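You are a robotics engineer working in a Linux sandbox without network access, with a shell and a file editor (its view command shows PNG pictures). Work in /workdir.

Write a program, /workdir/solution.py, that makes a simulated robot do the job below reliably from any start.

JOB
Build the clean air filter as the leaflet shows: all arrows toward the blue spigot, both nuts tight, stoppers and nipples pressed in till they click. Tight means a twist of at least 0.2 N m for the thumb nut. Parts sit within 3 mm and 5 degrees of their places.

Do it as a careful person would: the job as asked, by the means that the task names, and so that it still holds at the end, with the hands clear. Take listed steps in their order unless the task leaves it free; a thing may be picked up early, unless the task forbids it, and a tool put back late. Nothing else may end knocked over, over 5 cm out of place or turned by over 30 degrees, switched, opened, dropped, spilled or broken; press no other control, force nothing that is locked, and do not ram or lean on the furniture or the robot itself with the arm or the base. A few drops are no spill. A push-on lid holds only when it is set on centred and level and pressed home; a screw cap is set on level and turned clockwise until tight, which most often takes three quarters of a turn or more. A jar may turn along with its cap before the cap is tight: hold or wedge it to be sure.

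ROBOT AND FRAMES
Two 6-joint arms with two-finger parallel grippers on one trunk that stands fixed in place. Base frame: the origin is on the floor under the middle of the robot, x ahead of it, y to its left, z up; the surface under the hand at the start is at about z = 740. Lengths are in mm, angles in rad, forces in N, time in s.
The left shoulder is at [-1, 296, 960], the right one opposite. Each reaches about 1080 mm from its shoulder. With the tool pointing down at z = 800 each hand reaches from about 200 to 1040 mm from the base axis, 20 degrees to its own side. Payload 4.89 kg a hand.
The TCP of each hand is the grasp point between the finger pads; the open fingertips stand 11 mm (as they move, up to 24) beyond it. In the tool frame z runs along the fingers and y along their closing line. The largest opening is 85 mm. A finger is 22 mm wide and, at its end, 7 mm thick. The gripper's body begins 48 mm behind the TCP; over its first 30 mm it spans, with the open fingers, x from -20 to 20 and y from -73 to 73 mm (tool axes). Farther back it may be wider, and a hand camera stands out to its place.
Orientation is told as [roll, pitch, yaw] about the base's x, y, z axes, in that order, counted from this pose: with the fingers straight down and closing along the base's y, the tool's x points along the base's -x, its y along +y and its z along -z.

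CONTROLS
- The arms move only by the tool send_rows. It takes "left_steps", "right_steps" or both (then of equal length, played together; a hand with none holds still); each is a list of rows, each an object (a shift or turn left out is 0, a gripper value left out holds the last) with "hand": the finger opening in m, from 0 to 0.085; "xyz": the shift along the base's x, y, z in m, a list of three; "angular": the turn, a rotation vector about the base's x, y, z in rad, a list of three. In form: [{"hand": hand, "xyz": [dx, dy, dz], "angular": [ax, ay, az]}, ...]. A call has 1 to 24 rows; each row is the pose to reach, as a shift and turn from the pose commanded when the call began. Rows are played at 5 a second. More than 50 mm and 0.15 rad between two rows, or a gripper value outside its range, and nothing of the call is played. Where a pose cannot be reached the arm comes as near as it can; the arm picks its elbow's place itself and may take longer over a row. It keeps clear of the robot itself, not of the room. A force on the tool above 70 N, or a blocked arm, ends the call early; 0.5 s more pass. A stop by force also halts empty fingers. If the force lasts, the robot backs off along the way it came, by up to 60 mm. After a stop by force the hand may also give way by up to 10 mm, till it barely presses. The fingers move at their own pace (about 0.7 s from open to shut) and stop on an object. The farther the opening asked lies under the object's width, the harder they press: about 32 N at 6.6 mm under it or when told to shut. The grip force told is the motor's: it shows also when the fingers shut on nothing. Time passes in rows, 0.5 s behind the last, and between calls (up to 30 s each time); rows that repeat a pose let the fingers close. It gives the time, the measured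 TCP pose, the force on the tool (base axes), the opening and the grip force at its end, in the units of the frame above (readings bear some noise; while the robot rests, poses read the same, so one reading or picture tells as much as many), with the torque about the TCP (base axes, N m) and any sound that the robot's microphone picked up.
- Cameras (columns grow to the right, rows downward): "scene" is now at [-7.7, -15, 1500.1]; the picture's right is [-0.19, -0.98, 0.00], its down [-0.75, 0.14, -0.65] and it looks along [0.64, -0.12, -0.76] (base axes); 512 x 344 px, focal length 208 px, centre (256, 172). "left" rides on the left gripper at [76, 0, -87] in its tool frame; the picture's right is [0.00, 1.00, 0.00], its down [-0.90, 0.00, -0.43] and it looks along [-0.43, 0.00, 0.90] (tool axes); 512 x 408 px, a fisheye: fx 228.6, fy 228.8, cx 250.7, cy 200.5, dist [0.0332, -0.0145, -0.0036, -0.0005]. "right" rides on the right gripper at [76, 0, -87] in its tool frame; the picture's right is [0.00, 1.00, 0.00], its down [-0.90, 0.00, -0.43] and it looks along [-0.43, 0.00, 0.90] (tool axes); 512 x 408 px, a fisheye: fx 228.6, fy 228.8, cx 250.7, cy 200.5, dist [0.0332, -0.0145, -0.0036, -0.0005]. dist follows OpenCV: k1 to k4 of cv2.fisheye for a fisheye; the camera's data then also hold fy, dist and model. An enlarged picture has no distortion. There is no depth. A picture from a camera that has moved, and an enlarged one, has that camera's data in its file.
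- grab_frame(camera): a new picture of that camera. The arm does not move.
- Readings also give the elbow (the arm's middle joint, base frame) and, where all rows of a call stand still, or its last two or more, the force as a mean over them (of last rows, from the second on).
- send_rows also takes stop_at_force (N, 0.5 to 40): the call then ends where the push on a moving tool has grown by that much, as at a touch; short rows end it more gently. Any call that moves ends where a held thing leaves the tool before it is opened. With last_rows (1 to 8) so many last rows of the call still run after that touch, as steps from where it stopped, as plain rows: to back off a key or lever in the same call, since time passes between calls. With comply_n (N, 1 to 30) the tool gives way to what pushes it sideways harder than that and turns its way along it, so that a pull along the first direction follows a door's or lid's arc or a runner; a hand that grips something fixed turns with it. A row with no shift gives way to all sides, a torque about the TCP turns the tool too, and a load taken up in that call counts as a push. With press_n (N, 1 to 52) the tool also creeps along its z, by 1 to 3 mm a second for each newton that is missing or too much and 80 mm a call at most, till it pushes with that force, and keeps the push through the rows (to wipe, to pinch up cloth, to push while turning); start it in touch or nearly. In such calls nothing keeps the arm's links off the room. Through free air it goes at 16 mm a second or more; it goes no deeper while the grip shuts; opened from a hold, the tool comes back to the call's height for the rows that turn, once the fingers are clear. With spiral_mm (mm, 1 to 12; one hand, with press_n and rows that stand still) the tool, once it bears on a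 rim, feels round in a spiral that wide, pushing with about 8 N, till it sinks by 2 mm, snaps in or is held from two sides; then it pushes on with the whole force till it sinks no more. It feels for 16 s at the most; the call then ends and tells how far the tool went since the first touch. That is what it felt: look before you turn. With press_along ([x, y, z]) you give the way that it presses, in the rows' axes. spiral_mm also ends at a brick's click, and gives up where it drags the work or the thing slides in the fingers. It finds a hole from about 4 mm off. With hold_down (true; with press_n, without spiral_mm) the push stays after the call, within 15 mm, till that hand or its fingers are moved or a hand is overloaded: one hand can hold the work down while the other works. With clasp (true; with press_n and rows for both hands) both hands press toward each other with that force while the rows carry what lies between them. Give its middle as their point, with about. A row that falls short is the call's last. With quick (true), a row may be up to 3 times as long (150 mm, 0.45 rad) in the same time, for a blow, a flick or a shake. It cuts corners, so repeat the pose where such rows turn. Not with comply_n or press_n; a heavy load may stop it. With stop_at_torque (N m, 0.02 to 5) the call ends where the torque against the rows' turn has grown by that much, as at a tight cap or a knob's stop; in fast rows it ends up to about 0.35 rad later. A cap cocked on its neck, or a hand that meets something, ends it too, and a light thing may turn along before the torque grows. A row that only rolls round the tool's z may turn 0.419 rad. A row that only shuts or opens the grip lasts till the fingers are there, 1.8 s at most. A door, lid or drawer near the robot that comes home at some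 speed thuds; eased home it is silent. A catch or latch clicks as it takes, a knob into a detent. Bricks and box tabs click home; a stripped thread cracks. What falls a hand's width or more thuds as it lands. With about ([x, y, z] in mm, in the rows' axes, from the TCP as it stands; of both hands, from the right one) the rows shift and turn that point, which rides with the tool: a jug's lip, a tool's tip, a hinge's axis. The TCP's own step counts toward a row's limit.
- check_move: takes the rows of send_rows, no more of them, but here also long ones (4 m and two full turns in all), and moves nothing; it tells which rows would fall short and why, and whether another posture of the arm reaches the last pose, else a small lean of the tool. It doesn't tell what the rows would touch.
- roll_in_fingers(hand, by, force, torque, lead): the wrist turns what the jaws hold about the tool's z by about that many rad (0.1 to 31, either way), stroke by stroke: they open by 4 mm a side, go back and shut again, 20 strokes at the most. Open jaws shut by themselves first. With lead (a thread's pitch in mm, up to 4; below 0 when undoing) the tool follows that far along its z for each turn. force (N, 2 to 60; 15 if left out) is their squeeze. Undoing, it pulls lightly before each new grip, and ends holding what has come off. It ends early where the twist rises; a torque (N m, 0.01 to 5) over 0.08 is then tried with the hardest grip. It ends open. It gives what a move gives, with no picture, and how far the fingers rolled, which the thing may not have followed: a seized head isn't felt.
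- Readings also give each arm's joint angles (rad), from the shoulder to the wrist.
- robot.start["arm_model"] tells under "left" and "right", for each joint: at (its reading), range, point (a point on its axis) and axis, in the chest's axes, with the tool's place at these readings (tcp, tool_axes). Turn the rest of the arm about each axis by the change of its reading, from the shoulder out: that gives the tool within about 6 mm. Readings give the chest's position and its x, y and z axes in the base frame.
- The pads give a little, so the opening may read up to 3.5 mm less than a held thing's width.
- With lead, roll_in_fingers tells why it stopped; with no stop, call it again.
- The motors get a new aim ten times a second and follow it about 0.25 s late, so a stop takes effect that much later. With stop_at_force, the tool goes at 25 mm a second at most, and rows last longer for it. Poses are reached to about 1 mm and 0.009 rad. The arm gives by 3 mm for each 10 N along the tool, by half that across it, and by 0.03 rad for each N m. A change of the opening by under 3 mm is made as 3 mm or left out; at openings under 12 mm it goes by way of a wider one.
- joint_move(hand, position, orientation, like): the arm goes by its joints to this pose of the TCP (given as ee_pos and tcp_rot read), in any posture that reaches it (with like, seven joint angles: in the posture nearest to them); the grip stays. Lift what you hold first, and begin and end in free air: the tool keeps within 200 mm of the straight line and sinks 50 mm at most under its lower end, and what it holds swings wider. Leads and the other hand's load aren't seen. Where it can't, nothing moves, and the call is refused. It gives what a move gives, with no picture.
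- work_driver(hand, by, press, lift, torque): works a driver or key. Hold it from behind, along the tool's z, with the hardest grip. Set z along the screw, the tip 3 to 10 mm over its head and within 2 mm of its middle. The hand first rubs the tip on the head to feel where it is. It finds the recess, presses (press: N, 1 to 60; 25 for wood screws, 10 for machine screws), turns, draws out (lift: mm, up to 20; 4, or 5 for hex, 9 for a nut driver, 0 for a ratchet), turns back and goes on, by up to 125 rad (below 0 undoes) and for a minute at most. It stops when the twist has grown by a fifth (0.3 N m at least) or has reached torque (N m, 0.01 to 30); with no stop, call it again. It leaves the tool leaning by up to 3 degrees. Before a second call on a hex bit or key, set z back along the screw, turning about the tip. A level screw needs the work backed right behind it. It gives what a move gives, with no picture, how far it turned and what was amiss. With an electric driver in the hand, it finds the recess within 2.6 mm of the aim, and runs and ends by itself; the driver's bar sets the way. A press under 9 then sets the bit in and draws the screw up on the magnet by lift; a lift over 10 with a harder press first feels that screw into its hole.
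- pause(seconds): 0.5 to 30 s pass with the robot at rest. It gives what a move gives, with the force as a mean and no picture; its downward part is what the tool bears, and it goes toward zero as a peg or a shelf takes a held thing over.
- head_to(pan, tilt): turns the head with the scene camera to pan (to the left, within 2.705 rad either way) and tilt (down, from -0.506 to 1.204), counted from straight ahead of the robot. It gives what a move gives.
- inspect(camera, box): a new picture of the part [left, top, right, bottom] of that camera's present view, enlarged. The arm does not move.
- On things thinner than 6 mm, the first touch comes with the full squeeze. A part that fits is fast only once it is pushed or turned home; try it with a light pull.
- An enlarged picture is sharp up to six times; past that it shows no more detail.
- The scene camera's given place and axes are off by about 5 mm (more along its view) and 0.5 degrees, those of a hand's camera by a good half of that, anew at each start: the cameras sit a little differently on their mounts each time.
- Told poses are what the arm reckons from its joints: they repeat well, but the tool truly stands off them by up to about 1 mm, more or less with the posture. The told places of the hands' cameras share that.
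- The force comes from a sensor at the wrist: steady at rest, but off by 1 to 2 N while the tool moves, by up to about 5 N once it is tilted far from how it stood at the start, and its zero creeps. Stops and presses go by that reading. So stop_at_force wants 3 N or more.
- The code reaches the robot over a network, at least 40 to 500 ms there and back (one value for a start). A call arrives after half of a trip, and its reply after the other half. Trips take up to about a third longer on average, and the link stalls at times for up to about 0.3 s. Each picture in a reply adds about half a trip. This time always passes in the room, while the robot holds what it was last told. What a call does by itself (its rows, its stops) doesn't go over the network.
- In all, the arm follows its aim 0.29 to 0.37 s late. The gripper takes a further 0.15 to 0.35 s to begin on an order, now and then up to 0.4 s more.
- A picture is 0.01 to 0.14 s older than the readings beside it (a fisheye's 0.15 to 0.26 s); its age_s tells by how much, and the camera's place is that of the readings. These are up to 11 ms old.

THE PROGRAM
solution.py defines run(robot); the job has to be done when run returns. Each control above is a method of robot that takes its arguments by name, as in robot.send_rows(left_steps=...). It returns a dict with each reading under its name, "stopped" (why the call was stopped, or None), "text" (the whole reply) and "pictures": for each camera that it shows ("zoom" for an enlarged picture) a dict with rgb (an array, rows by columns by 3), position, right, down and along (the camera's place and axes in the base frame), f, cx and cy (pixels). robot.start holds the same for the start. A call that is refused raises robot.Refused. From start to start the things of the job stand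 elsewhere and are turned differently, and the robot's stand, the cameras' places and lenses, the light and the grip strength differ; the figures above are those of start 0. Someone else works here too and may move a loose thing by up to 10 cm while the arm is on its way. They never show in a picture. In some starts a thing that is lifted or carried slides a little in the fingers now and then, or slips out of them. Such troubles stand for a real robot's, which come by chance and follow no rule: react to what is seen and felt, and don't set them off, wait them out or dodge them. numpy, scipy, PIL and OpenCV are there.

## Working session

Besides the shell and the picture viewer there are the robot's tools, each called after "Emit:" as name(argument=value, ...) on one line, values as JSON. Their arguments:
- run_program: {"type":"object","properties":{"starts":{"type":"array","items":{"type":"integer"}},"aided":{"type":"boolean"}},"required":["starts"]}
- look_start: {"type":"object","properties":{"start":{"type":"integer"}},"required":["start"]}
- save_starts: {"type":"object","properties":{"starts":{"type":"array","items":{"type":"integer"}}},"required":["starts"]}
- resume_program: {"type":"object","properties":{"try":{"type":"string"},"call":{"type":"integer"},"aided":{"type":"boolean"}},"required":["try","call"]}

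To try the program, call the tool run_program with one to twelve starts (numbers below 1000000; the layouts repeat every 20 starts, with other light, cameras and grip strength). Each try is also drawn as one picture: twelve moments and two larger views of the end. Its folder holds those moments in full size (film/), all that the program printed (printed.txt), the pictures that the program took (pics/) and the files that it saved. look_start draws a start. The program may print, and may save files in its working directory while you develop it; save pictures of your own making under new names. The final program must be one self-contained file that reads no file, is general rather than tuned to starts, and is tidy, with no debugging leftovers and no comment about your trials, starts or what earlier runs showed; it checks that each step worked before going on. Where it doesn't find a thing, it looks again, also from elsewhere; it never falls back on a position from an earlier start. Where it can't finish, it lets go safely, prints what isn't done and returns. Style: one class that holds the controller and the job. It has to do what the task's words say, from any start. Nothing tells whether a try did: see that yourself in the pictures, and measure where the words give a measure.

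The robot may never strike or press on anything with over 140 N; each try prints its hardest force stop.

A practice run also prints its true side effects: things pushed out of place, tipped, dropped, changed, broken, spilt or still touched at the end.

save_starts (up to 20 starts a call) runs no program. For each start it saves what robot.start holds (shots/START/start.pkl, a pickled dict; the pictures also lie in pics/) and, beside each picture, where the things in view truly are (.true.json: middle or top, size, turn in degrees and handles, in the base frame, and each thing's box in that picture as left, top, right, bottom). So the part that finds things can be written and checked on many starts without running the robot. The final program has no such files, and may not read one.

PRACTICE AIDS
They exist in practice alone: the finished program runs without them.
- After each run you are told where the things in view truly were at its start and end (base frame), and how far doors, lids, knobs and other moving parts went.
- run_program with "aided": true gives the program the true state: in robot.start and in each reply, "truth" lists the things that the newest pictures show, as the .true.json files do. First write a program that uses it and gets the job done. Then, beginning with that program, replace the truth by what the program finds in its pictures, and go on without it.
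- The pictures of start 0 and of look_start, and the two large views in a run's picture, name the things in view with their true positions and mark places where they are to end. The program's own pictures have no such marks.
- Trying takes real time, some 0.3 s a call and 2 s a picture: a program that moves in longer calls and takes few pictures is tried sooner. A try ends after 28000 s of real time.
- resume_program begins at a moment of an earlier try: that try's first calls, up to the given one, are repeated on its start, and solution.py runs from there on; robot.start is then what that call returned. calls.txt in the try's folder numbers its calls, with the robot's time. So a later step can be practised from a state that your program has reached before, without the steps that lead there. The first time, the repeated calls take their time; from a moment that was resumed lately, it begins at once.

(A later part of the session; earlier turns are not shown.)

Emit:
run_program(starts=[3005,3007,3012,3013,3014,3015,3016,3017,3018,3019,4025,4047])

```text
start 3005: the program ran to its end; ended at 1200 s after 441 calls; force stops 0; side effects: none; picture: runs/026_start3005/film.png
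truly, at the start (base frame, mm): filter housing middle [707.0, -141.0, 783.0], turned -92.0 degrees; mesh guard middle [824.0, -526.0, 770.0], turned -164.0 degrees; coarse cartridge middle [611.0, 232.0, 770.0], turned -135.0 degrees; medium cartridge middle [683.0, -494.0, 770.0], turned 85.0 degrees; fine cartridge middle [526.0, 149.0, 770.0], turned 101.0 degrees; carbon cartridge middle [556.0, -352.0, 770.0], turned -101.0 degrees; absolute cartridge middle [586.0, 90.0, 770.0], turned 167.0 degrees; safety cartridge middle [591.0, -280.0, 770.0], turned 126.0 degrees; flow straightener middle [721.0, 300.0, 770.0], turned 133.0 degrees; housing cover middle [500.0, -130.0, 755.0], turned -90.0 degrees; blanking stopper middle [806.0, -315.0, 748.0], turned -52.0 degrees; blanking stopper middle [528.0, -408.0, 748.0], turned 112.0 degrees; pressure nipple middle [718.0, -410.0, 748.0], turned 64.0 degrees; pressure nipple middle [476.0, 106.0, 748.0], turned -42.0 degrees; blanking stopper middle [658.0, -392.0, 748.0], turned 174.0 degrees; thumb nut middle [429.0, 18.0, 747.0], turned -10.0 degrees
truly, at the end (base frame, mm): filter housing middle [707.0, -141.0, 783.0], turned -92.0 degrees; mesh guard middle [713.0, -8.0, 778.0], turned -92.0 degrees; coarse cartridge middle [711.0, -46.0, 778.0], turned -92.0 degrees; medium cartridge middle [709.0, -84.0, 778.0], turned -92.0 degrees; fine cartridge middle [708.0, -122.0, 778.0], turned -92.0 degrees; carbon cartridge middle [706.0, -160.0, 778.0], turned -92.0 degrees; absolute cartridge middle [705.0, -198.0, 778.0], turned -92.0 degrees; safety cartridge middle [703.0, -236.0, 778.0], turned -92.0 degrees; flow straightener middle [702.0, -274.0, 778.0], turned -92.0 degrees; housing cover middle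 [708.0, -141.0, 824.0], turned -92.0 degrees; blanking stopper middle [712.0, -27.0, 820.0], turned 93.0 degrees; blanking stopper middle [704.0, -255.0, 820.0], turned 176.0 degrees; pressure nipple middle [706.0, -179.0, 828.0], turned -77.0 degrees; pressure nipple middle [705.0, -217.0, 828.0], turned -91.0 degrees; blanking stopper middle [710.0, -65.0, 820.0], turned -102.0 degrees; thumb nut middle [700.0, -318.0, 824.0], turned -40.0 degrees
mesh guard: it is not seen in its place
medium cartridge: it is not seen in its place
The filter is built.

start 3007: the program ran to its end; ended at 1220 s after 406 calls; force stops 0; side effects: none; picture: runs/026_start3007/film.png
truly, at the start (base frame, mm): filter housing middle [700.0, -80.0, 783.0], turned -90.0 degrees; mesh guard middle [522.0, -398.0, 770.0], turned 81.0 degrees; coarse cartridge middle [545.0, 326.0, 770.0], turned -153.0 degrees; medium cartridge middle [838.0, -322.0, 770.0], turned 97.0 degrees; fine cartridge middle [587.0, 242.0, 770.0], turned -13.0 degrees; carbon cartridge middle [786.0, -201.0, 770.0], turned 79.0 degrees; absolute cartridge middle [504.0, 256.0, 770.0], turned -36.0 degrees; safety cartridge middle [679.0, -400.0, 770.0], turned 75.0 degrees; flow straightener middle [557.0, 121.0, 770.0], turned -107.0 degrees; housing cover middle [461.0, -90.0, 755.0], turned -90.0 degrees; blanking stopper middle [530.0, -132.0, 748.0], turned -91.0 degrees; blanking stopper middle [541.0, 72.0, 748.0], turned -18.0 degrees; pressure nipple middle [633.0, -30.0, 748.0], turned -73.0 degrees; pressure nipple middle [652.0, 239.0, 748.0], turned 156.0 degrees; blanking stopper middle [582.0, -519.0, 748.0], turned -136.0 degrees; thumb nut middle [805.0, 159.0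, 747.0], turned -173.0 degrees
truly, at the end (base frame, mm): filter housing middle [699.0, -80.0, 783.0], turned -90.0 degrees; mesh guard middle [699.0, 54.0, 778.0], turned -90.0 degrees; coarse cartridge middle [699.0, 16.0, 778.0], turned -90.0 degrees; medium cartridge middle [700.0, -23.0, 778.0], turned -90.0 degrees; fine cartridge middle [700.0, -61.0, 778.0], turned -90.0 degrees; carbon cartridge middle [700.0, -98.0, 778.0], turned -90.0 degrees; absolute cartridge middle [700.0, -136.0, 778.0], turned -90.0 degrees; safety cartridge middle [699.0, -175.0, 778.0], turned -90.0 degrees; flow straightener middle [699.0, -212.0, 778.0], turned -90.0 degrees; housing cover middle [699.0, -79.0, 824.0], turned -90.0 degrees; blanking stopper middle [699.0, -3.0, 820.0], turned -63.0 degrees; blanking stopper middle [699.0, 35.0, 820.0], turned 131.0 degrees; pressure nipple middle [699.0, -117.0, 828.0], turned -167.0 degrees; pressure nipple middle [700.0, -155.0, 828.0], turned -90.0 degrees; blanking stopper middle [700.0, -193.0, 820.0], turned 110.0 degrees; thumb nut middle [699.0, 97.0, 824.0], turned 58.0 degrees
The filter is built.

start 3012: the program ran to its end; ended at 1193 s after 425 calls; force stops 0; side effects: none; picture: runs/026_start3012/film.png
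truly, at the start (base frame, mm): filter housing middle [600.0, -180.0, 783.0], turned -90.0 degrees; mesh guard middle [618.0, -610.0, 770.0], turned -156.0 degrees; coarse cartridge middle [576.0, 249.0, 770.0], turned 3.0 degrees; medium cartridge middle [662.0, -513.0, 770.0], turned -170.0 degrees; fine cartridge middle [710.0, 37.0, 770.0], turned 65.0 degrees; carbon cartridge middle [549.0, -474.0, 770.0], turned -125.0 degrees; absolute cartridge middle [734.0, 104.0, 770.0], turned -14.0 degrees; safety cartridge middle [420.0, -531.0, 770.0], turned -64.0 degrees; flow straightener middle [446.0, 7.0, 770.0], turned -90.0 degrees; housing cover middle [402.0, -262.0, 755.0], turned 88.0 degrees; blanking stopper middle [331.0, -219.0, 748.0], turned -164.0 degrees; blanking stopper middle [530.0, -360.0, 748.0], turned -70.0 degrees; pressure nipple middle [726.0, -452.0, 748.0], turned 66.0 degrees; pressure nipple middle [532.0, -135.0, 748.0], turned 48.0 degrees; blanking stopper middle [471.0, -459.0, 748.0], turned -64.0 degrees; thumb nut middle [707.0, -138.0, 747.0], turned 175.0 degrees
truly, at the end (base frame, mm): filter housing middle [600.0, -180.0, 783.0], turned -90.0 degrees; mesh guard middle [599.0, -47.0, 778.0], turned -90.0 degrees; coarse cartridge middle [599.0, -85.0, 778.0], turned -90.0 degrees; medium cartridge middle [600.0, -123.0, 778.0], turned -90.0 degrees; fine cartridge middle [599.0, -161.0, 778.0], turned -90.0 degrees; carbon cartridge middle [599.0, -199.0, 778.0], turned -90.0 degrees; absolute cartridge middle [600.0, -237.0, 778.0], turned -90.0 degrees; safety cartridge middle [600.0, -275.0, 778.0], turned -90.0 degrees; flow straightener middle [600.0, -313.0, 778.0], turned -90.0 degrees; housing cover middle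 [599.0, -181.0, 824.0], turned -90.0 degrees; blanking stopper middle [599.0, -105.0, 820.0], turned -179.0 degrees; blanking stopper middle [599.0, -67.0, 820.0], turned 145.0 degrees; pressure nipple middle [600.0, -219.0, 828.0], turned -85.0 degrees; pressure nipple middle [600.0, -257.0, 828.0], turned 36.0 degrees; blanking stopper middle [600.0, -295.0, 820.0], turned 111.0 degrees; thumb nut middle [599.0, -3.0, 824.0], turned -136.0 degrees
blue nipple: stopped in row 7 (right hand): the held thing left the tool; the commanded pose is now the measured one
The filter is built.

start 3013: the program ran to its end; ended at 1130 s after 407 calls; force stops 0; side effects: none; picture: runs/026_start3013/film.png
truly, at the start (base frame, mm): filter housing middle [608.0, -176.0, 783.0], turned -88.0 degrees; mesh guard middle [623.0, -583.0, 770.0], turned -72.0 degrees; coarse cartridge middle [688.0, 84.0, 770.0], turned 51.0 degrees; medium cartridge middle [669.0, -471.0, 770.0], turned 31.0 degrees; fine cartridge middle [512.0, 129.0, 770.0], turned 82.0 degrees; carbon cartridge middle [361.0, -448.0, 770.0], turned 1.0 degrees; absolute cartridge middle [500.0, 15.0, 770.0], turned -49.0 degrees; safety cartridge middle [510.0, -545.0, 770.0], turned -128.0 degrees; flow straightener middle [580.0, 117.0, 770.0], turned -16.0 degrees; housing cover middle [394.0, -202.0, 755.0], turned -88.0 degrees; blanking stopper middle [458.0, -433.0, 748.0], turned -175.0 degrees; blanking stopper middle [434.0, 55.0, 748.0], turned 0.0 degrees; pressure nipple middle [367.0, 61.0, 748.0], turned -85.0 degrees; pressure nipple middle [538.0, 233.0, 748.0], turned 10.0 degrees; blanking stopper middle [488.0, -320.0, 748.0], turned 12.0 degrees; thumb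 nut middle [697.0, -69.0, 747.0], turned 53.0 degrees
truly, at the end (base frame, mm): filter housing middle [608.0, -177.0, 783.0], turned -87.0 degrees; mesh guard middle [602.0, -44.0, 778.0], turned -87.0 degrees; coarse cartridge middle [603.0, -82.0, 778.0], turned -87.0 degrees; medium cartridge middle [605.0, -120.0, 778.0], turned -87.0 degrees; fine cartridge middle [607.0, -158.0, 778.0], turned -87.0 degrees; carbon cartridge middle [608.0, -196.0, 778.0], turned -87.0 degrees; absolute cartridge middle [610.0, -233.0, 778.0], turned -88.0 degrees; safety cartridge middle [612.0, -271.0, 778.0], turned -88.0 degrees; flow straightener middle [614.0, -310.0, 778.0], turned -88.0 degrees; housing cover middle [608.0, -177.0, 824.0], turned -87.0 degrees; blanking stopper middle [613.0, -291.0, 820.0], turned 160.0 degrees; blanking stopper middle [603.0, -64.0, 820.0], turned 132.0 degrees; pressure nipple middle [610.0, -215.0, 828.0], turned -108.0 degrees; pressure nipple middle [612.0, -253.0, 828.0], turned 91.0 degrees; blanking stopper middle [605.0, -101.0, 820.0], turned -151.0 degrees; thumb nut middle [600.0, 0.0, 824.0], turned 115.0 degrees
stopper: stopped in row 15 (right hand): the held thing left the tool; the commanded pose is now the measured one
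The filter is built.

start 3014: the program ran to its end; ended at 1282 s after 422 calls; force stops 0; side effects: none; picture: runs/026_start3014/film.png
truly, at the start (base frame, mm): filter housing middle [700.0, -80.0, 783.0], turned -90.0 degrees; mesh guard middle [612.0, -315.0, 770.0], turned -46.0 degrees; coarse cartridge middle [556.0, 185.0, 770.0], turned 74.0 degrees; medium cartridge middle [797.0, -294.0, 770.0], turned -174.0 degrees; fine cartridge middle [513.0, 233.0, 770.0], turned -88.0 degrees; carbon cartridge middle [832.0, -529.0, 770.0], turned 31.0 degrees; absolute cartridge middle [606.0, 295.0, 770.0], turned 122.0 degrees; safety cartridge middle [669.0, -391.0, 770.0], turned -139.0 degrees; flow straightener middle [614.0, 230.0, 770.0], turned 92.0 degrees; housing cover middle [500.0, -80.0, 755.0], turned -90.0 degrees; blanking stopper middle [433.0, -225.0, 748.0], turned -24.0 degrees; blanking stopper middle [741.0, 191.0, 748.0], turned 148.0 degrees; pressure nipple middle [465.0, -376.0, 748.0], turned 90.0 degrees; pressure nipple middle [525.0, -315.0, 748.0], turned 18.0 degrees; blanking stopper middle [821.0, -140.0, 748.0], turned -117.0 degrees; thumb nut middle [572.0, 124.0, 747.0], turned 179.0 degrees
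truly, at the end (base frame, mm): filter housing middle [700.0, -80.0, 783.0], turned -90.0 degrees; mesh guard middle [700.0, 53.0, 778.0], turned -90.0 degrees; coarse cartridge middle [700.0, 16.0, 778.0], turned -90.0 degrees; medium cartridge middle [700.0, -23.0, 778.0], turned -90.0 degrees; fine cartridge middle [700.0, -60.0, 778.0], turned -90.0 degrees; carbon cartridge middle [700.0, -98.0, 778.0], turned -90.0 degrees; absolute cartridge middle [700.0, -137.0, 778.0], turned -90.0 degrees; safety cartridge middle [700.0, -175.0, 778.0], turned -90.0 degrees; flow straightener middle [699.0, -213.0, 778.0], turned -90.0 degrees; housing cover middle [700.0, -79.0, 824.0], turned -90.0 degrees; blanking stopper middle [700.0, -193.0, 820.0], turned 49.0 degrees; blanking stopper middle [700.0, 35.0, 820.0], turned 50.0 degrees; pressure nipple middle [700.0, -117.0, 828.0], turned -89.0 degrees; pressure nipple middle [700.0, -155.0, 828.0], turned -108.0 degrees; blanking stopper middle [700.0, -3.0, 820.0], turned -118.0 degrees; thumb nut middle [700.0, 97.0, 824.0], turned 41.0 degrees
carbon cartridge: it slipped out of the fingers
thumb nut: the fingers did not close on it
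The filter is built.

start 3015: the program ran to its end; ended at 1227 s after 424 calls; force stops 0; side effects: none; picture: runs/026_start3015/film.png
truly, at the start (base frame, mm): filter housing middle [750.0, -80.0, 783.0], turned -90.0 degrees; mesh guard middle [858.0, -232.0, 770.0], turned 177.0 degrees; coarse cartridge middle [752.0, 386.0, 770.0], turned 62.0 degrees; medium cartridge middle [608.0, -306.0, 770.0], turned -68.0 degrees; fine cartridge middle [788.0, 280.0, 770.0], turned -3.0 degrees; carbon cartridge middle [850.0, -138.0, 770.0], turned 66.0 degrees; absolute cartridge middle [629.0, 64.0, 770.0], turned -71.0 degrees; safety cartridge middle [843.0, -391.0, 770.0], turned -106.0 degrees; flow straightener middle [662.0, 184.0, 770.0], turned 0.0 degrees; housing cover middle [540.0, -62.0, 755.0], turned -90.0 degrees; blanking stopper middle [629.0, -254.0, 748.0], turned 103.0 degrees; blanking stopper middle [677.0, -221.0, 748.0], turned -105.0 degrees; pressure nipple middle [836.0, -41.0, 748.0], turned 137.0 degrees; pressure nipple middle [521.0, 187.0, 748.0], turned 161.0 degrees; blanking stopper middle [853.0, 22.0, 748.0], turned -159.0 degrees; thumb nut middle [563.0, 266.0, 747.0], turned -43.0 degrees
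truly, at the end (base frame, mm): filter housing middle [750.0, -80.0, 783.0], turned -90.0 degrees; mesh guard middle [750.0, 53.0, 778.0], turned -90.0 degrees; coarse cartridge middle [750.0, 15.0, 778.0], turned -90.0 degrees; medium cartridge middle [750.0, -23.0, 778.0], turned -90.0 degrees; fine cartridge middle [750.0, -61.0, 778.0], turned -90.0 degrees; carbon cartridge middle [750.0, -99.0, 778.0], turned -90.0 degrees; absolute cartridge middle [750.0, -137.0, 778.0], turned -90.0 degrees; safety cartridge middle [749.0, -175.0, 778.0], turned -90.0 degrees; flow straightener middle [749.0, -213.0, 778.0], turned -90.0 degrees; housing cover middle [749.0, -79.0, 824.0], turned -90.0 degrees; blanking stopper middle [749.0, -3.0, 820.0], turned -149.0 degrees; blanking stopper middle [749.0, -193.0, 820.0], turned 140.0 degrees; pressure nipple middle [749.0, -117.0, 828.0], turned -61.0 degrees; pressure nipple middle [749.0, -155.0, 828.0], turned -89.0 degrees; blanking stopper middle [749.0, 35.0, 820.0], turned 42.0 degrees; thumb nut middle [750.0, 97.0, 824.0], turned 15.0 degrees
The filter is built.

start 3016: the program ran to its end; ended at 1291 s after 435 calls; force stops 0; side effects: none; picture: runs/026_start3016/film.png
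truly, at the start (base frame, mm): filter housing middle [700.0, -80.0, 783.0], turned -90.0 degrees; mesh guard middle [709.0, -452.0, 770.0], turned -17.0 degrees; coarse cartridge middle [592.0, 128.0, 770.0], turned 157.0 degrees; medium cartridge middle [781.0, -105.0, 770.0], turned -176.0 degrees; fine cartridge middle [452.0, 261.0, 770.0], turned -28.0 degrees; carbon cartridge middle [592.0, -445.0, 770.0], turned -154.0 degrees; absolute cartridge middle [529.0, 203.0, 770.0], turned -47.0 degrees; safety cartridge middle [772.0, -382.0, 770.0], turned 164.0 degrees; flow straightener middle [745.0, 208.0, 770.0], turned -171.0 degrees; housing cover middle [482.0, -97.0, 755.0], turned -95.0 degrees; blanking stopper middle [696.0, 182.0, 748.0], turned -115.0 degrees; blanking stopper middle [787.0, 35.0, 748.0], turned -40.0 degrees; pressure nipple middle [556.0, -107.0, 748.0], turned 111.0 degrees; pressure nipple middle [627.0, 5.0, 748.0], turned -123.0 degrees; blanking stopper middle [659.0, -422.0, 748.0], turned -20.0 degrees; thumb nut middle [697.0, 374.0, 747.0], turned -146.0 degrees
truly, at the end (base frame, mm): filter housing middle [700.0, -80.0, 783.0], turned -90.0 degrees; coarse cartridge middle [700.0, 15.0, 778.0], turned -90.0 degrees; medium cartridge middle [700.0, -23.0, 778.0], turned -90.0 degrees; fine cartridge middle [700.0, -61.0, 778.0], turned -90.0 degrees; carbon cartridge middle [699.0, -99.0, 778.0], turned -90.0 degrees; absolute cartridge middle [700.0, -137.0, 778.0], turned -90.0 degrees; safety cartridge middle [700.0, -175.0, 778.0], turned -90.0 degrees; flow straightener middle [700.0, -213.0, 778.0], turned -91.0 degrees; housing cover middle [700.0, -80.0, 824.0], turned -90.0 degrees; blanking stopper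 middle [700.0, 34.0, 820.0], turned 29.0 degrees; blanking stopper middle [700.0, -4.0, 820.0], turned -79.0 degrees; pressure nipple middle [700.0, -118.0, 828.0], turned -33.0 degrees; pressure nipple middle [699.0, -156.0, 828.0], turned -56.0 degrees; blanking stopper middle [699.0, -194.0, 820.0], turned 51.0 degrees; thumb nut middle [700.0, 97.0, 824.0], turned -54.0 degrees; thumb nut middle [700.0, -257.0, 824.0], turned -132.0 degrees
stopper: the fingers did not close on it
The filter is built.

start 3017: the program ran to its end; ended at 1210 s after 368 calls; force stops 0; side effects: none; picture: runs/026_start3017/film.png
truly, at the start (base frame, mm): filter housing middle [737.0, -102.0, 783.0], turned -78.0 degrees; mesh guard middle [596.0, -370.0, 770.0], turned -171.0 degrees; coarse cartridge middle [821.0, 241.0, 770.0], turned -52.0 degrees; medium cartridge middle [811.0, -504.0, 770.0], turned 2.0 degrees; fine cartridge middle [697.0, 158.0, 770.0], turned -98.0 degrees; carbon cartridge middle [489.0, -566.0, 770.0], turned -160.0 degrees; absolute cartridge middle [524.0, 259.0, 770.0], turned 132.0 degrees; safety cartridge middle [563.0, -479.0, 770.0], turned 88.0 degrees; flow straightener middle [649.0, 244.0, 770.0], turned -95.0 degrees; housing cover middle [486.0, -135.0, 755.0], turned -78.0 degrees; blanking stopper middle [476.0, 96.0, 748.0], turned -47.0 degrees; blanking stopper middle [587.0, 57.0, 748.0], turned 7.0 degrees; pressure nipple middle [534.0, -374.0, 748.0], turned -68.0 degrees; pressure nipple middle [531.0, 98.0, 748.0], turned 106.0 degrees; blanking stopper middle [677.0, -389.0, 748.0], turned -172.0 degrees; thumb nut middle [565.0, 175.0, 747.0], turned -125.0 degrees
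truly, at the end (base frame, mm): filter housing middle [737.0, -102.0, 783.0], turned -78.0 degrees; mesh guard middle [709.0, 28.0, 778.0], turned -78.0 degrees; coarse cartridge middle [717.0, -10.0, 778.0], turned -78.0 degrees; medium cartridge middle [725.0, -47.0, 778.0], turned -78.0 degrees; fine cartridge middle [733.0, -83.0, 778.0], turned -78.0 degrees; carbon cartridge middle [741.0, -121.0, 778.0], turned -78.0 degrees; absolute cartridge middle [749.0, -158.0, 778.0], turned -78.0 degrees; safety cartridge middle [757.0, -195.0, 778.0], turned -78.0 degrees; flow straightener middle [764.0, -233.0, 778.0], turned -78.0 degrees; housing cover middle [737.0, -102.0, 824.0], turned -78.0 degrees; blanking stopper middle [721.0, -28.0, 820.0], turned 121.0 degrees; blanking stopper middle [713.0, 9.0, 820.0], turned 123.0 degrees; pressure nipple middle [745.0, -140.0, 828.0], turned -84.0 degrees; pressure nipple middle [753.0, -177.0, 828.0], turned -99.0 degrees; blanking stopper middle [761.0, -214.0, 820.0], turned -179.0 degrees; thumb nut middle [700.0, 71.0, 824.0], turned 112.0 degrees
The filter is built.

start 3018: the program ran to its end; ended at 1319 s after 468 calls; force stops 0; side effects: none; picture: runs/026_start3018/film.png
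truly, at the start (base frame, mm): filter housing middle [750.0, -80.0, 783.0], turned -90.0 degrees; mesh guard middle [649.0, -249.0, 770.0], turned 58.0 degrees; coarse cartridge middle [708.0, 209.0, 770.0], turned -121.0 degrees; medium cartridge middle [666.0, -455.0, 770.0], turned 40.0 degrees; fine cartridge middle [621.0, 152.0, 770.0], turned -14.0 degrees; carbon cartridge middle [928.0, -365.0, 770.0], turned -94.0 degrees; absolute cartridge middle [857.0, 341.0, 770.0], turned 38.0 degrees; safety cartridge middle [905.0, -483.0, 770.0], turned 107.0 degrees; flow straightener middle [844.0, 114.0, 770.0], turned 40.0 degrees; housing cover middle [558.0, -111.0, 755.0], turned -90.0 degrees; blanking stopper middle [677.0, -132.0, 748.0], turned 1.0 degrees; blanking stopper middle [727.0, -365.0, 748.0], turned -7.0 degrees; pressure nipple middle [603.0, -440.0, 748.0], turned 73.0 degrees; pressure nipple middle [810.0, 216.0, 748.0], turned -57.0 degrees; blanking stopper middle [484.0, -82.0, 748.0], turned -39.0 degrees; thumb nut middle [488.0, 239.0, 747.0], turned -158.0 degrees
truly, at the end (base frame, mm): filter housing middle [750.0, -80.0, 783.0], turned -90.0 degrees; mesh guard middle [750.0, 53.0, 778.0], turned -90.0 degrees; coarse cartridge middle [750.0, 15.0, 778.0], turned -90.0 degrees; medium cartridge middle [750.0, -23.0, 778.0], turned -90.0 degrees; fine cartridge middle [750.0, -61.0, 778.0], turned -90.0 degrees; carbon cartridge middle [750.0, -99.0, 778.0], turned -90.0 degrees; absolute cartridge middle [750.0, -137.0, 778.0], turned -90.0 degrees; safety cartridge middle [750.0, -175.0, 778.0], turned -90.0 degrees; flow straightener middle [750.0, -213.0, 778.0], turned -90.0 degrees; housing cover middle [750.0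, -79.0, 824.0], turned -90.0 degrees; blanking stopper middle [750.0, 35.0, 820.0], turned 40.0 degrees; blanking stopper middle [750.0, -193.0, 820.0], turned 162.0 degrees; pressure nipple middle [750.0, -117.0, 828.0], turned -89.0 degrees; pressure nipple middle [750.0, -155.0, 828.0], turned 103.0 degrees; blanking stopper middle [750.0, -3.0, 820.0], turned -131.0 degrees; thumb nut middle [750.0, -257.0, 824.0], turned 34.0 degrees
stopper: stopped in row 16 (left hand): the held thing left the tool; the commanded pose is now the measured one
The filter is built.

start 3019: the program ran to its end; ended at 1213 s after 438 calls; force stops 0; side effects: none; picture: runs/026_start3019/film.png
truly, at the start (base frame, mm): filter housing middle [700.0, -80.0, 783.0], turned -90.0 degrees; mesh guard middle [429.0, -154.0, 770.0], turned 19.0 degrees; coarse cartridge middle [742.0, 337.0, 770.0], turned 66.0 degrees; medium cartridge middle [841.0, -462.0, 770.0], turned 156.0 degrees; fine cartridge middle [651.0, 257.0, 770.0], turned 77.0 degrees; carbon cartridge middle [563.0, -470.0, 770.0], turned 125.0 degrees; absolute cartridge middle [574.0, 311.0, 770.0], turned -132.0 degrees; safety cartridge middle [467.0, -432.0, 770.0], turned -90.0 degrees; flow straightener middle [534.0, 236.0, 770.0], turned -6.0 degrees; housing cover middle [504.0, -163.0, 755.0], turned 90.0 degrees; blanking stopper middle [825.0, -186.0, 748.0], turned -1.0 degrees; blanking stopper middle [802.0, -225.0, 748.0], turned 116.0 degrees; pressure nipple middle [600.0, -329.0, 748.0], turned 85.0 degrees; pressure nipple middle [791.0, -106.0, 748.0], turned -100.0 degrees; blanking stopper middle [612.0, 65.0, 748.0], turned 88.0 degrees; thumb nut middle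 [546.0, 156.0, 747.0], turned 64.0 degrees
truly, at the end (base frame, mm): filter housing middle [700.0, -80.0, 783.0], turned -90.0 degrees; mesh guard middle [699.0, 53.0, 778.0], turned -90.0 degrees; coarse cartridge middle [700.0, 15.0, 778.0], turned -90.0 degrees; medium cartridge middle [700.0, -23.0, 778.0], turned -90.0 degrees; fine cartridge middle [700.0, -61.0, 778.0], turned -90.0 degrees; carbon cartridge middle [699.0, -99.0, 778.0], turned -90.0 degrees; absolute cartridge middle [700.0, -137.0, 778.0], turned -90.0 degrees; safety cartridge middle [699.0, -175.0, 778.0], turned -90.0 degrees; flow straightener middle [699.0, -213.0, 778.0], turned -90.0 degrees; housing cover middle [700.0, -81.0, 824.0], turned -90.0 degrees; blanking stopper middle [700.0, -5.0, 820.0], turned -50.0 degrees; blanking stopper middle [699.0, -195.0, 820.0], turned -49.0 degrees; pressure nipple middle [700.0, -119.0, 828.0], turned -95.0 degrees; pressure nipple middle [699.0, -157.0, 828.0], turned -57.0 degrees; blanking stopper middle [700.0, 33.0, 820.0], turned 119.0 degrees; thumb nut middle [700.0, 97.0, 824.0], turned 7.0 degrees
thumb nut: the fingers did not close on it
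The filter is built.

start 4025: the program ran to its end; ended at 1244 s after 419 calls; force stops 0; side effects: none; picture: runs/026_start4025/film.png
truly, at the start (base frame, mm): filter housing middle [707.0, -141.0, 783.0], turned -92.0 degrees; mesh guard middle [824.0, -526.0, 770.0], turned -164.0 degrees; coarse cartridge middle [611.0, 232.0, 770.0], turned -135.0 degrees; medium cartridge middle [683.0, -494.0, 770.0], turned 85.0 degrees; fine cartridge middle [526.0, 149.0, 770.0], turned 101.0 degrees; carbon cartridge middle [556.0, -352.0, 770.0], turned -101.0 degrees; absolute cartridge middle [586.0, 90.0, 770.0], turned 167.0 degrees; safety cartridge middle [591.0, -280.0, 770.0], turned 126.0 degrees; flow straightener middle [721.0, 300.0, 770.0], turned 133.0 degrees; housing cover middle [500.0, -130.0, 755.0], turned -90.0 degrees; blanking stopper middle [806.0, -315.0, 748.0], turned -52.0 degrees; blanking stopper middle [528.0, -408.0, 748.0], turned 112.0 degrees; pressure nipple middle [718.0, -410.0, 748.0], turned 64.0 degrees; pressure nipple middle [476.0, 106.0, 748.0], turned -42.0 degrees; blanking stopper middle [658.0, -392.0, 748.0], turned 174.0 degrees; thumb nut middle [429.0, 18.0, 747.0], turned -10.0 degrees
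truly, at the end (base frame, mm): filter housing middle [706.0, -141.0, 783.0], turned -92.0 degrees; medium cartridge middle [709.0, -84.0, 778.0], turned -92.0 degrees; fine cartridge middle [707.0, -122.0, 778.0], turned -93.0 degrees; carbon cartridge middle [705.0, -160.0, 778.0], turned -92.0 degrees; absolute cartridge middle [704.0, -198.0, 778.0], turned -92.0 degrees; safety cartridge middle [702.0, -236.0, 778.0], turned -92.0 degrees; flow straightener middle [701.0, -274.0, 778.0], turned -92.0 degrees; housing cover middle [707.0, -141.0, 824.0], turned -92.0 degrees; blanking stopper middle [711.0, -27.0, 820.0], turned 96.0 degrees; blanking stopper middle [702.0, -255.0, 820.0], turned 171.0 degrees; pressure nipple middle [705.0, -179.0, 828.0], turned -106.0 degrees; pressure nipple middle [704.0, -217.0, 828.0], turned -93.0 degrees; blanking stopper middle [709.0, -65.0, 820.0], turned 33.0 degrees; thumb nut middle [713.0, 36.0, 824.0], turned 53.0 degrees; thumb nut middle [700.0, -318.0, 824.0], turned -55.0 degrees
stopper: stopped in row 14 (right hand): the held thing left the tool; the commanded pose is now the measured one
The filter is built.

start 4047: the program ran to its end; ended at 1163 s after 387 calls; force stops 0; side effects: none; picture: runs/026_start4047/film.png
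truly, at the start (base frame, mm): filter housing middle [700.0, -80.0, 783.0], turned -90.0 degrees; mesh guard middle [522.0, -398.0, 770.0], turned 81.0 degrees; coarse cartridge middle [545.0, 326.0, 770.0], turned -153.0 degrees; medium cartridge middle [838.0, -322.0, 770.0], turned 97.0 degrees; fine cartridge middle [587.0, 242.0, 770.0], turned -13.0 degrees; carbon cartridge middle [786.0, -201.0, 770.0], turned 79.0 degrees; absolute cartridge middle [504.0, 256.0, 770.0], turned -36.0 degrees; safety cartridge middle [679.0, -400.0, 770.0], turned 75.0 degrees; flow straightener middle [557.0, 121.0, 770.0], turned -107.0 degrees; housing cover middle [461.0, -90.0, 755.0], turned -90.0 degrees; blanking stopper middle [530.0, -132.0, 748.0], turned -91.0 degrees; blanking stopper middle [541.0, 72.0, 748.0], turned -18.0 degrees; pressure nipple middle [633.0, -30.0, 748.0], turned -73.0 degrees; pressure nipple middle [652.0, 239.0, 748.0], turned 156.0 degrees; blanking stopper middle [582.0, -519.0, 748.0], turned -136.0 degrees; thumb nut middle [805.0, 159.0, 747.0], turned -173.0 degrees
truly, at the end (base frame, mm): filter housing middle [700.0, -80.0, 783.0], turned -90.0 degrees; mesh guard middle [700.0, 53.0, 778.0], turned -90.0 degrees; coarse cartridge middle [700.0, 15.0, 778.0], turned -90.0 degrees; fine cartridge middle [700.0, -61.0, 778.0], turned -90.0 degrees; carbon cartridge middle [700.0, -99.0, 778.0], turned -90.0 degrees; absolute cartridge middle [700.0, -137.0, 778.0], turned -90.0 degrees; safety cartridge middle [700.0, -175.0, 778.0], turned -90.0 degrees; flow straightener middle [700.0, -213.0, 778.0], turned -90.0 degrees; housing cover middle [701.0, -80.0, 824.0], turned -90.0 degrees; blanking stopper middle [701.0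, -4.0, 820.0], turned -70.0 degrees; blanking stopper middle [701.0, 34.0, 820.0], turned 128.0 degrees; pressure nipple middle [701.0, -118.0, 828.0], turned -67.0 degrees; pressure nipple middle [701.0, -156.0, 828.0], turned -89.0 degrees; blanking stopper middle [701.0, -194.0, 820.0], turned 109.0 degrees; thumb nut middle [700.0, 97.0, 824.0], turned -120.0 degrees; thumb nut middle [700.0, -257.0, 824.0], turned 117.0 degrees
The filter is built.
```

```bash
cd /workdir; cat t62.py; python t62.py '026_*'; ls runs/026_start4025/film
```

```text
# for each run: the last enlarged pictures centred on each stud, on the first stopper, and the full picture after the cover
import sys,glob,os,json
import numpy as np
from PIL import Image, ImageDraw
H={0:(715,-126,-90),1:(700,-80,-90),2:(700,-130,-90),3:(654,-76,-90),4:(750,-80,-90),5:(707,-141,-92),6:(700,-80,-90),7:(700,-80,-90),8:(738,-147,-89),9:(696,-196,-84),10:(639,-86,-92),11:(600,-180,-90),12:(600,-180,-90),13:(608,-176,-88),14:(700,-80,-90),15:(750,-80,-90),16:(700,-80,-90),17:(737,-102,-78),18:(750,-80,-90),19:(700,-80,-90)}
ims=[]
for d in sorted(sum((glob.glob(f'runs/{g}') for g in sys.argv[1:]),[])):
    s=int(d.split('start')[1]); x,y,a=H[s%20]; u=np.array([np.cos(np.radians(a)),np.sin(np.radians(a)),0])
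    fs=sorted(glob.glob(d+'/pics/*.png'))
    for off,z in ((-177,827),(177,827),(-114,824)):
        p=np.array([x,y,z])+off*u; best=None
        for f in fs:
            if 'zoom' not in f: continue
            j=json.load(open(f[:-4]+'.json')); c=p-j['position']; zz=c@j['along']
            w,h=Image.open(f).size; uv=np.array([c@j['right'],c@j['down']])/zz*j['f']+(j['cx'],j['cy'])
            if np.abs(uv-(w/2,h/2)).max()<0.12*w and j['f']>650: best=f
        im=Image.open(best).convert('RGB'); im.thumbnail((200,200)); ImageDraw.Draw(im).text((2,2),f'{s} {off} {os.path.basename(best)[:3]}',fill='yellow'); ims.append(im)
    f=[f for f in fs if 'zoom' not in f][-1]
    im=Image.open(f).convert('RGB').crop((0,100,512,300)); ims.append(im)
S=Image.new('RGB',(2224,200*((len(ims)//4+1)//2)))
for i,im in enumerate(ims): r=i//4; S.paste(im,(1112*(r%2)+200*(i%4),200*(r//2)))
S.save('v/a.png')
00_0s.png
01_28s.png
02_81s.png
03_116s.png
04_173s.png
05_218s.png
06_313s.png
07_391s.png
08_625s.png
09_867s.png
10_1128s.png
11_1244s.png
```

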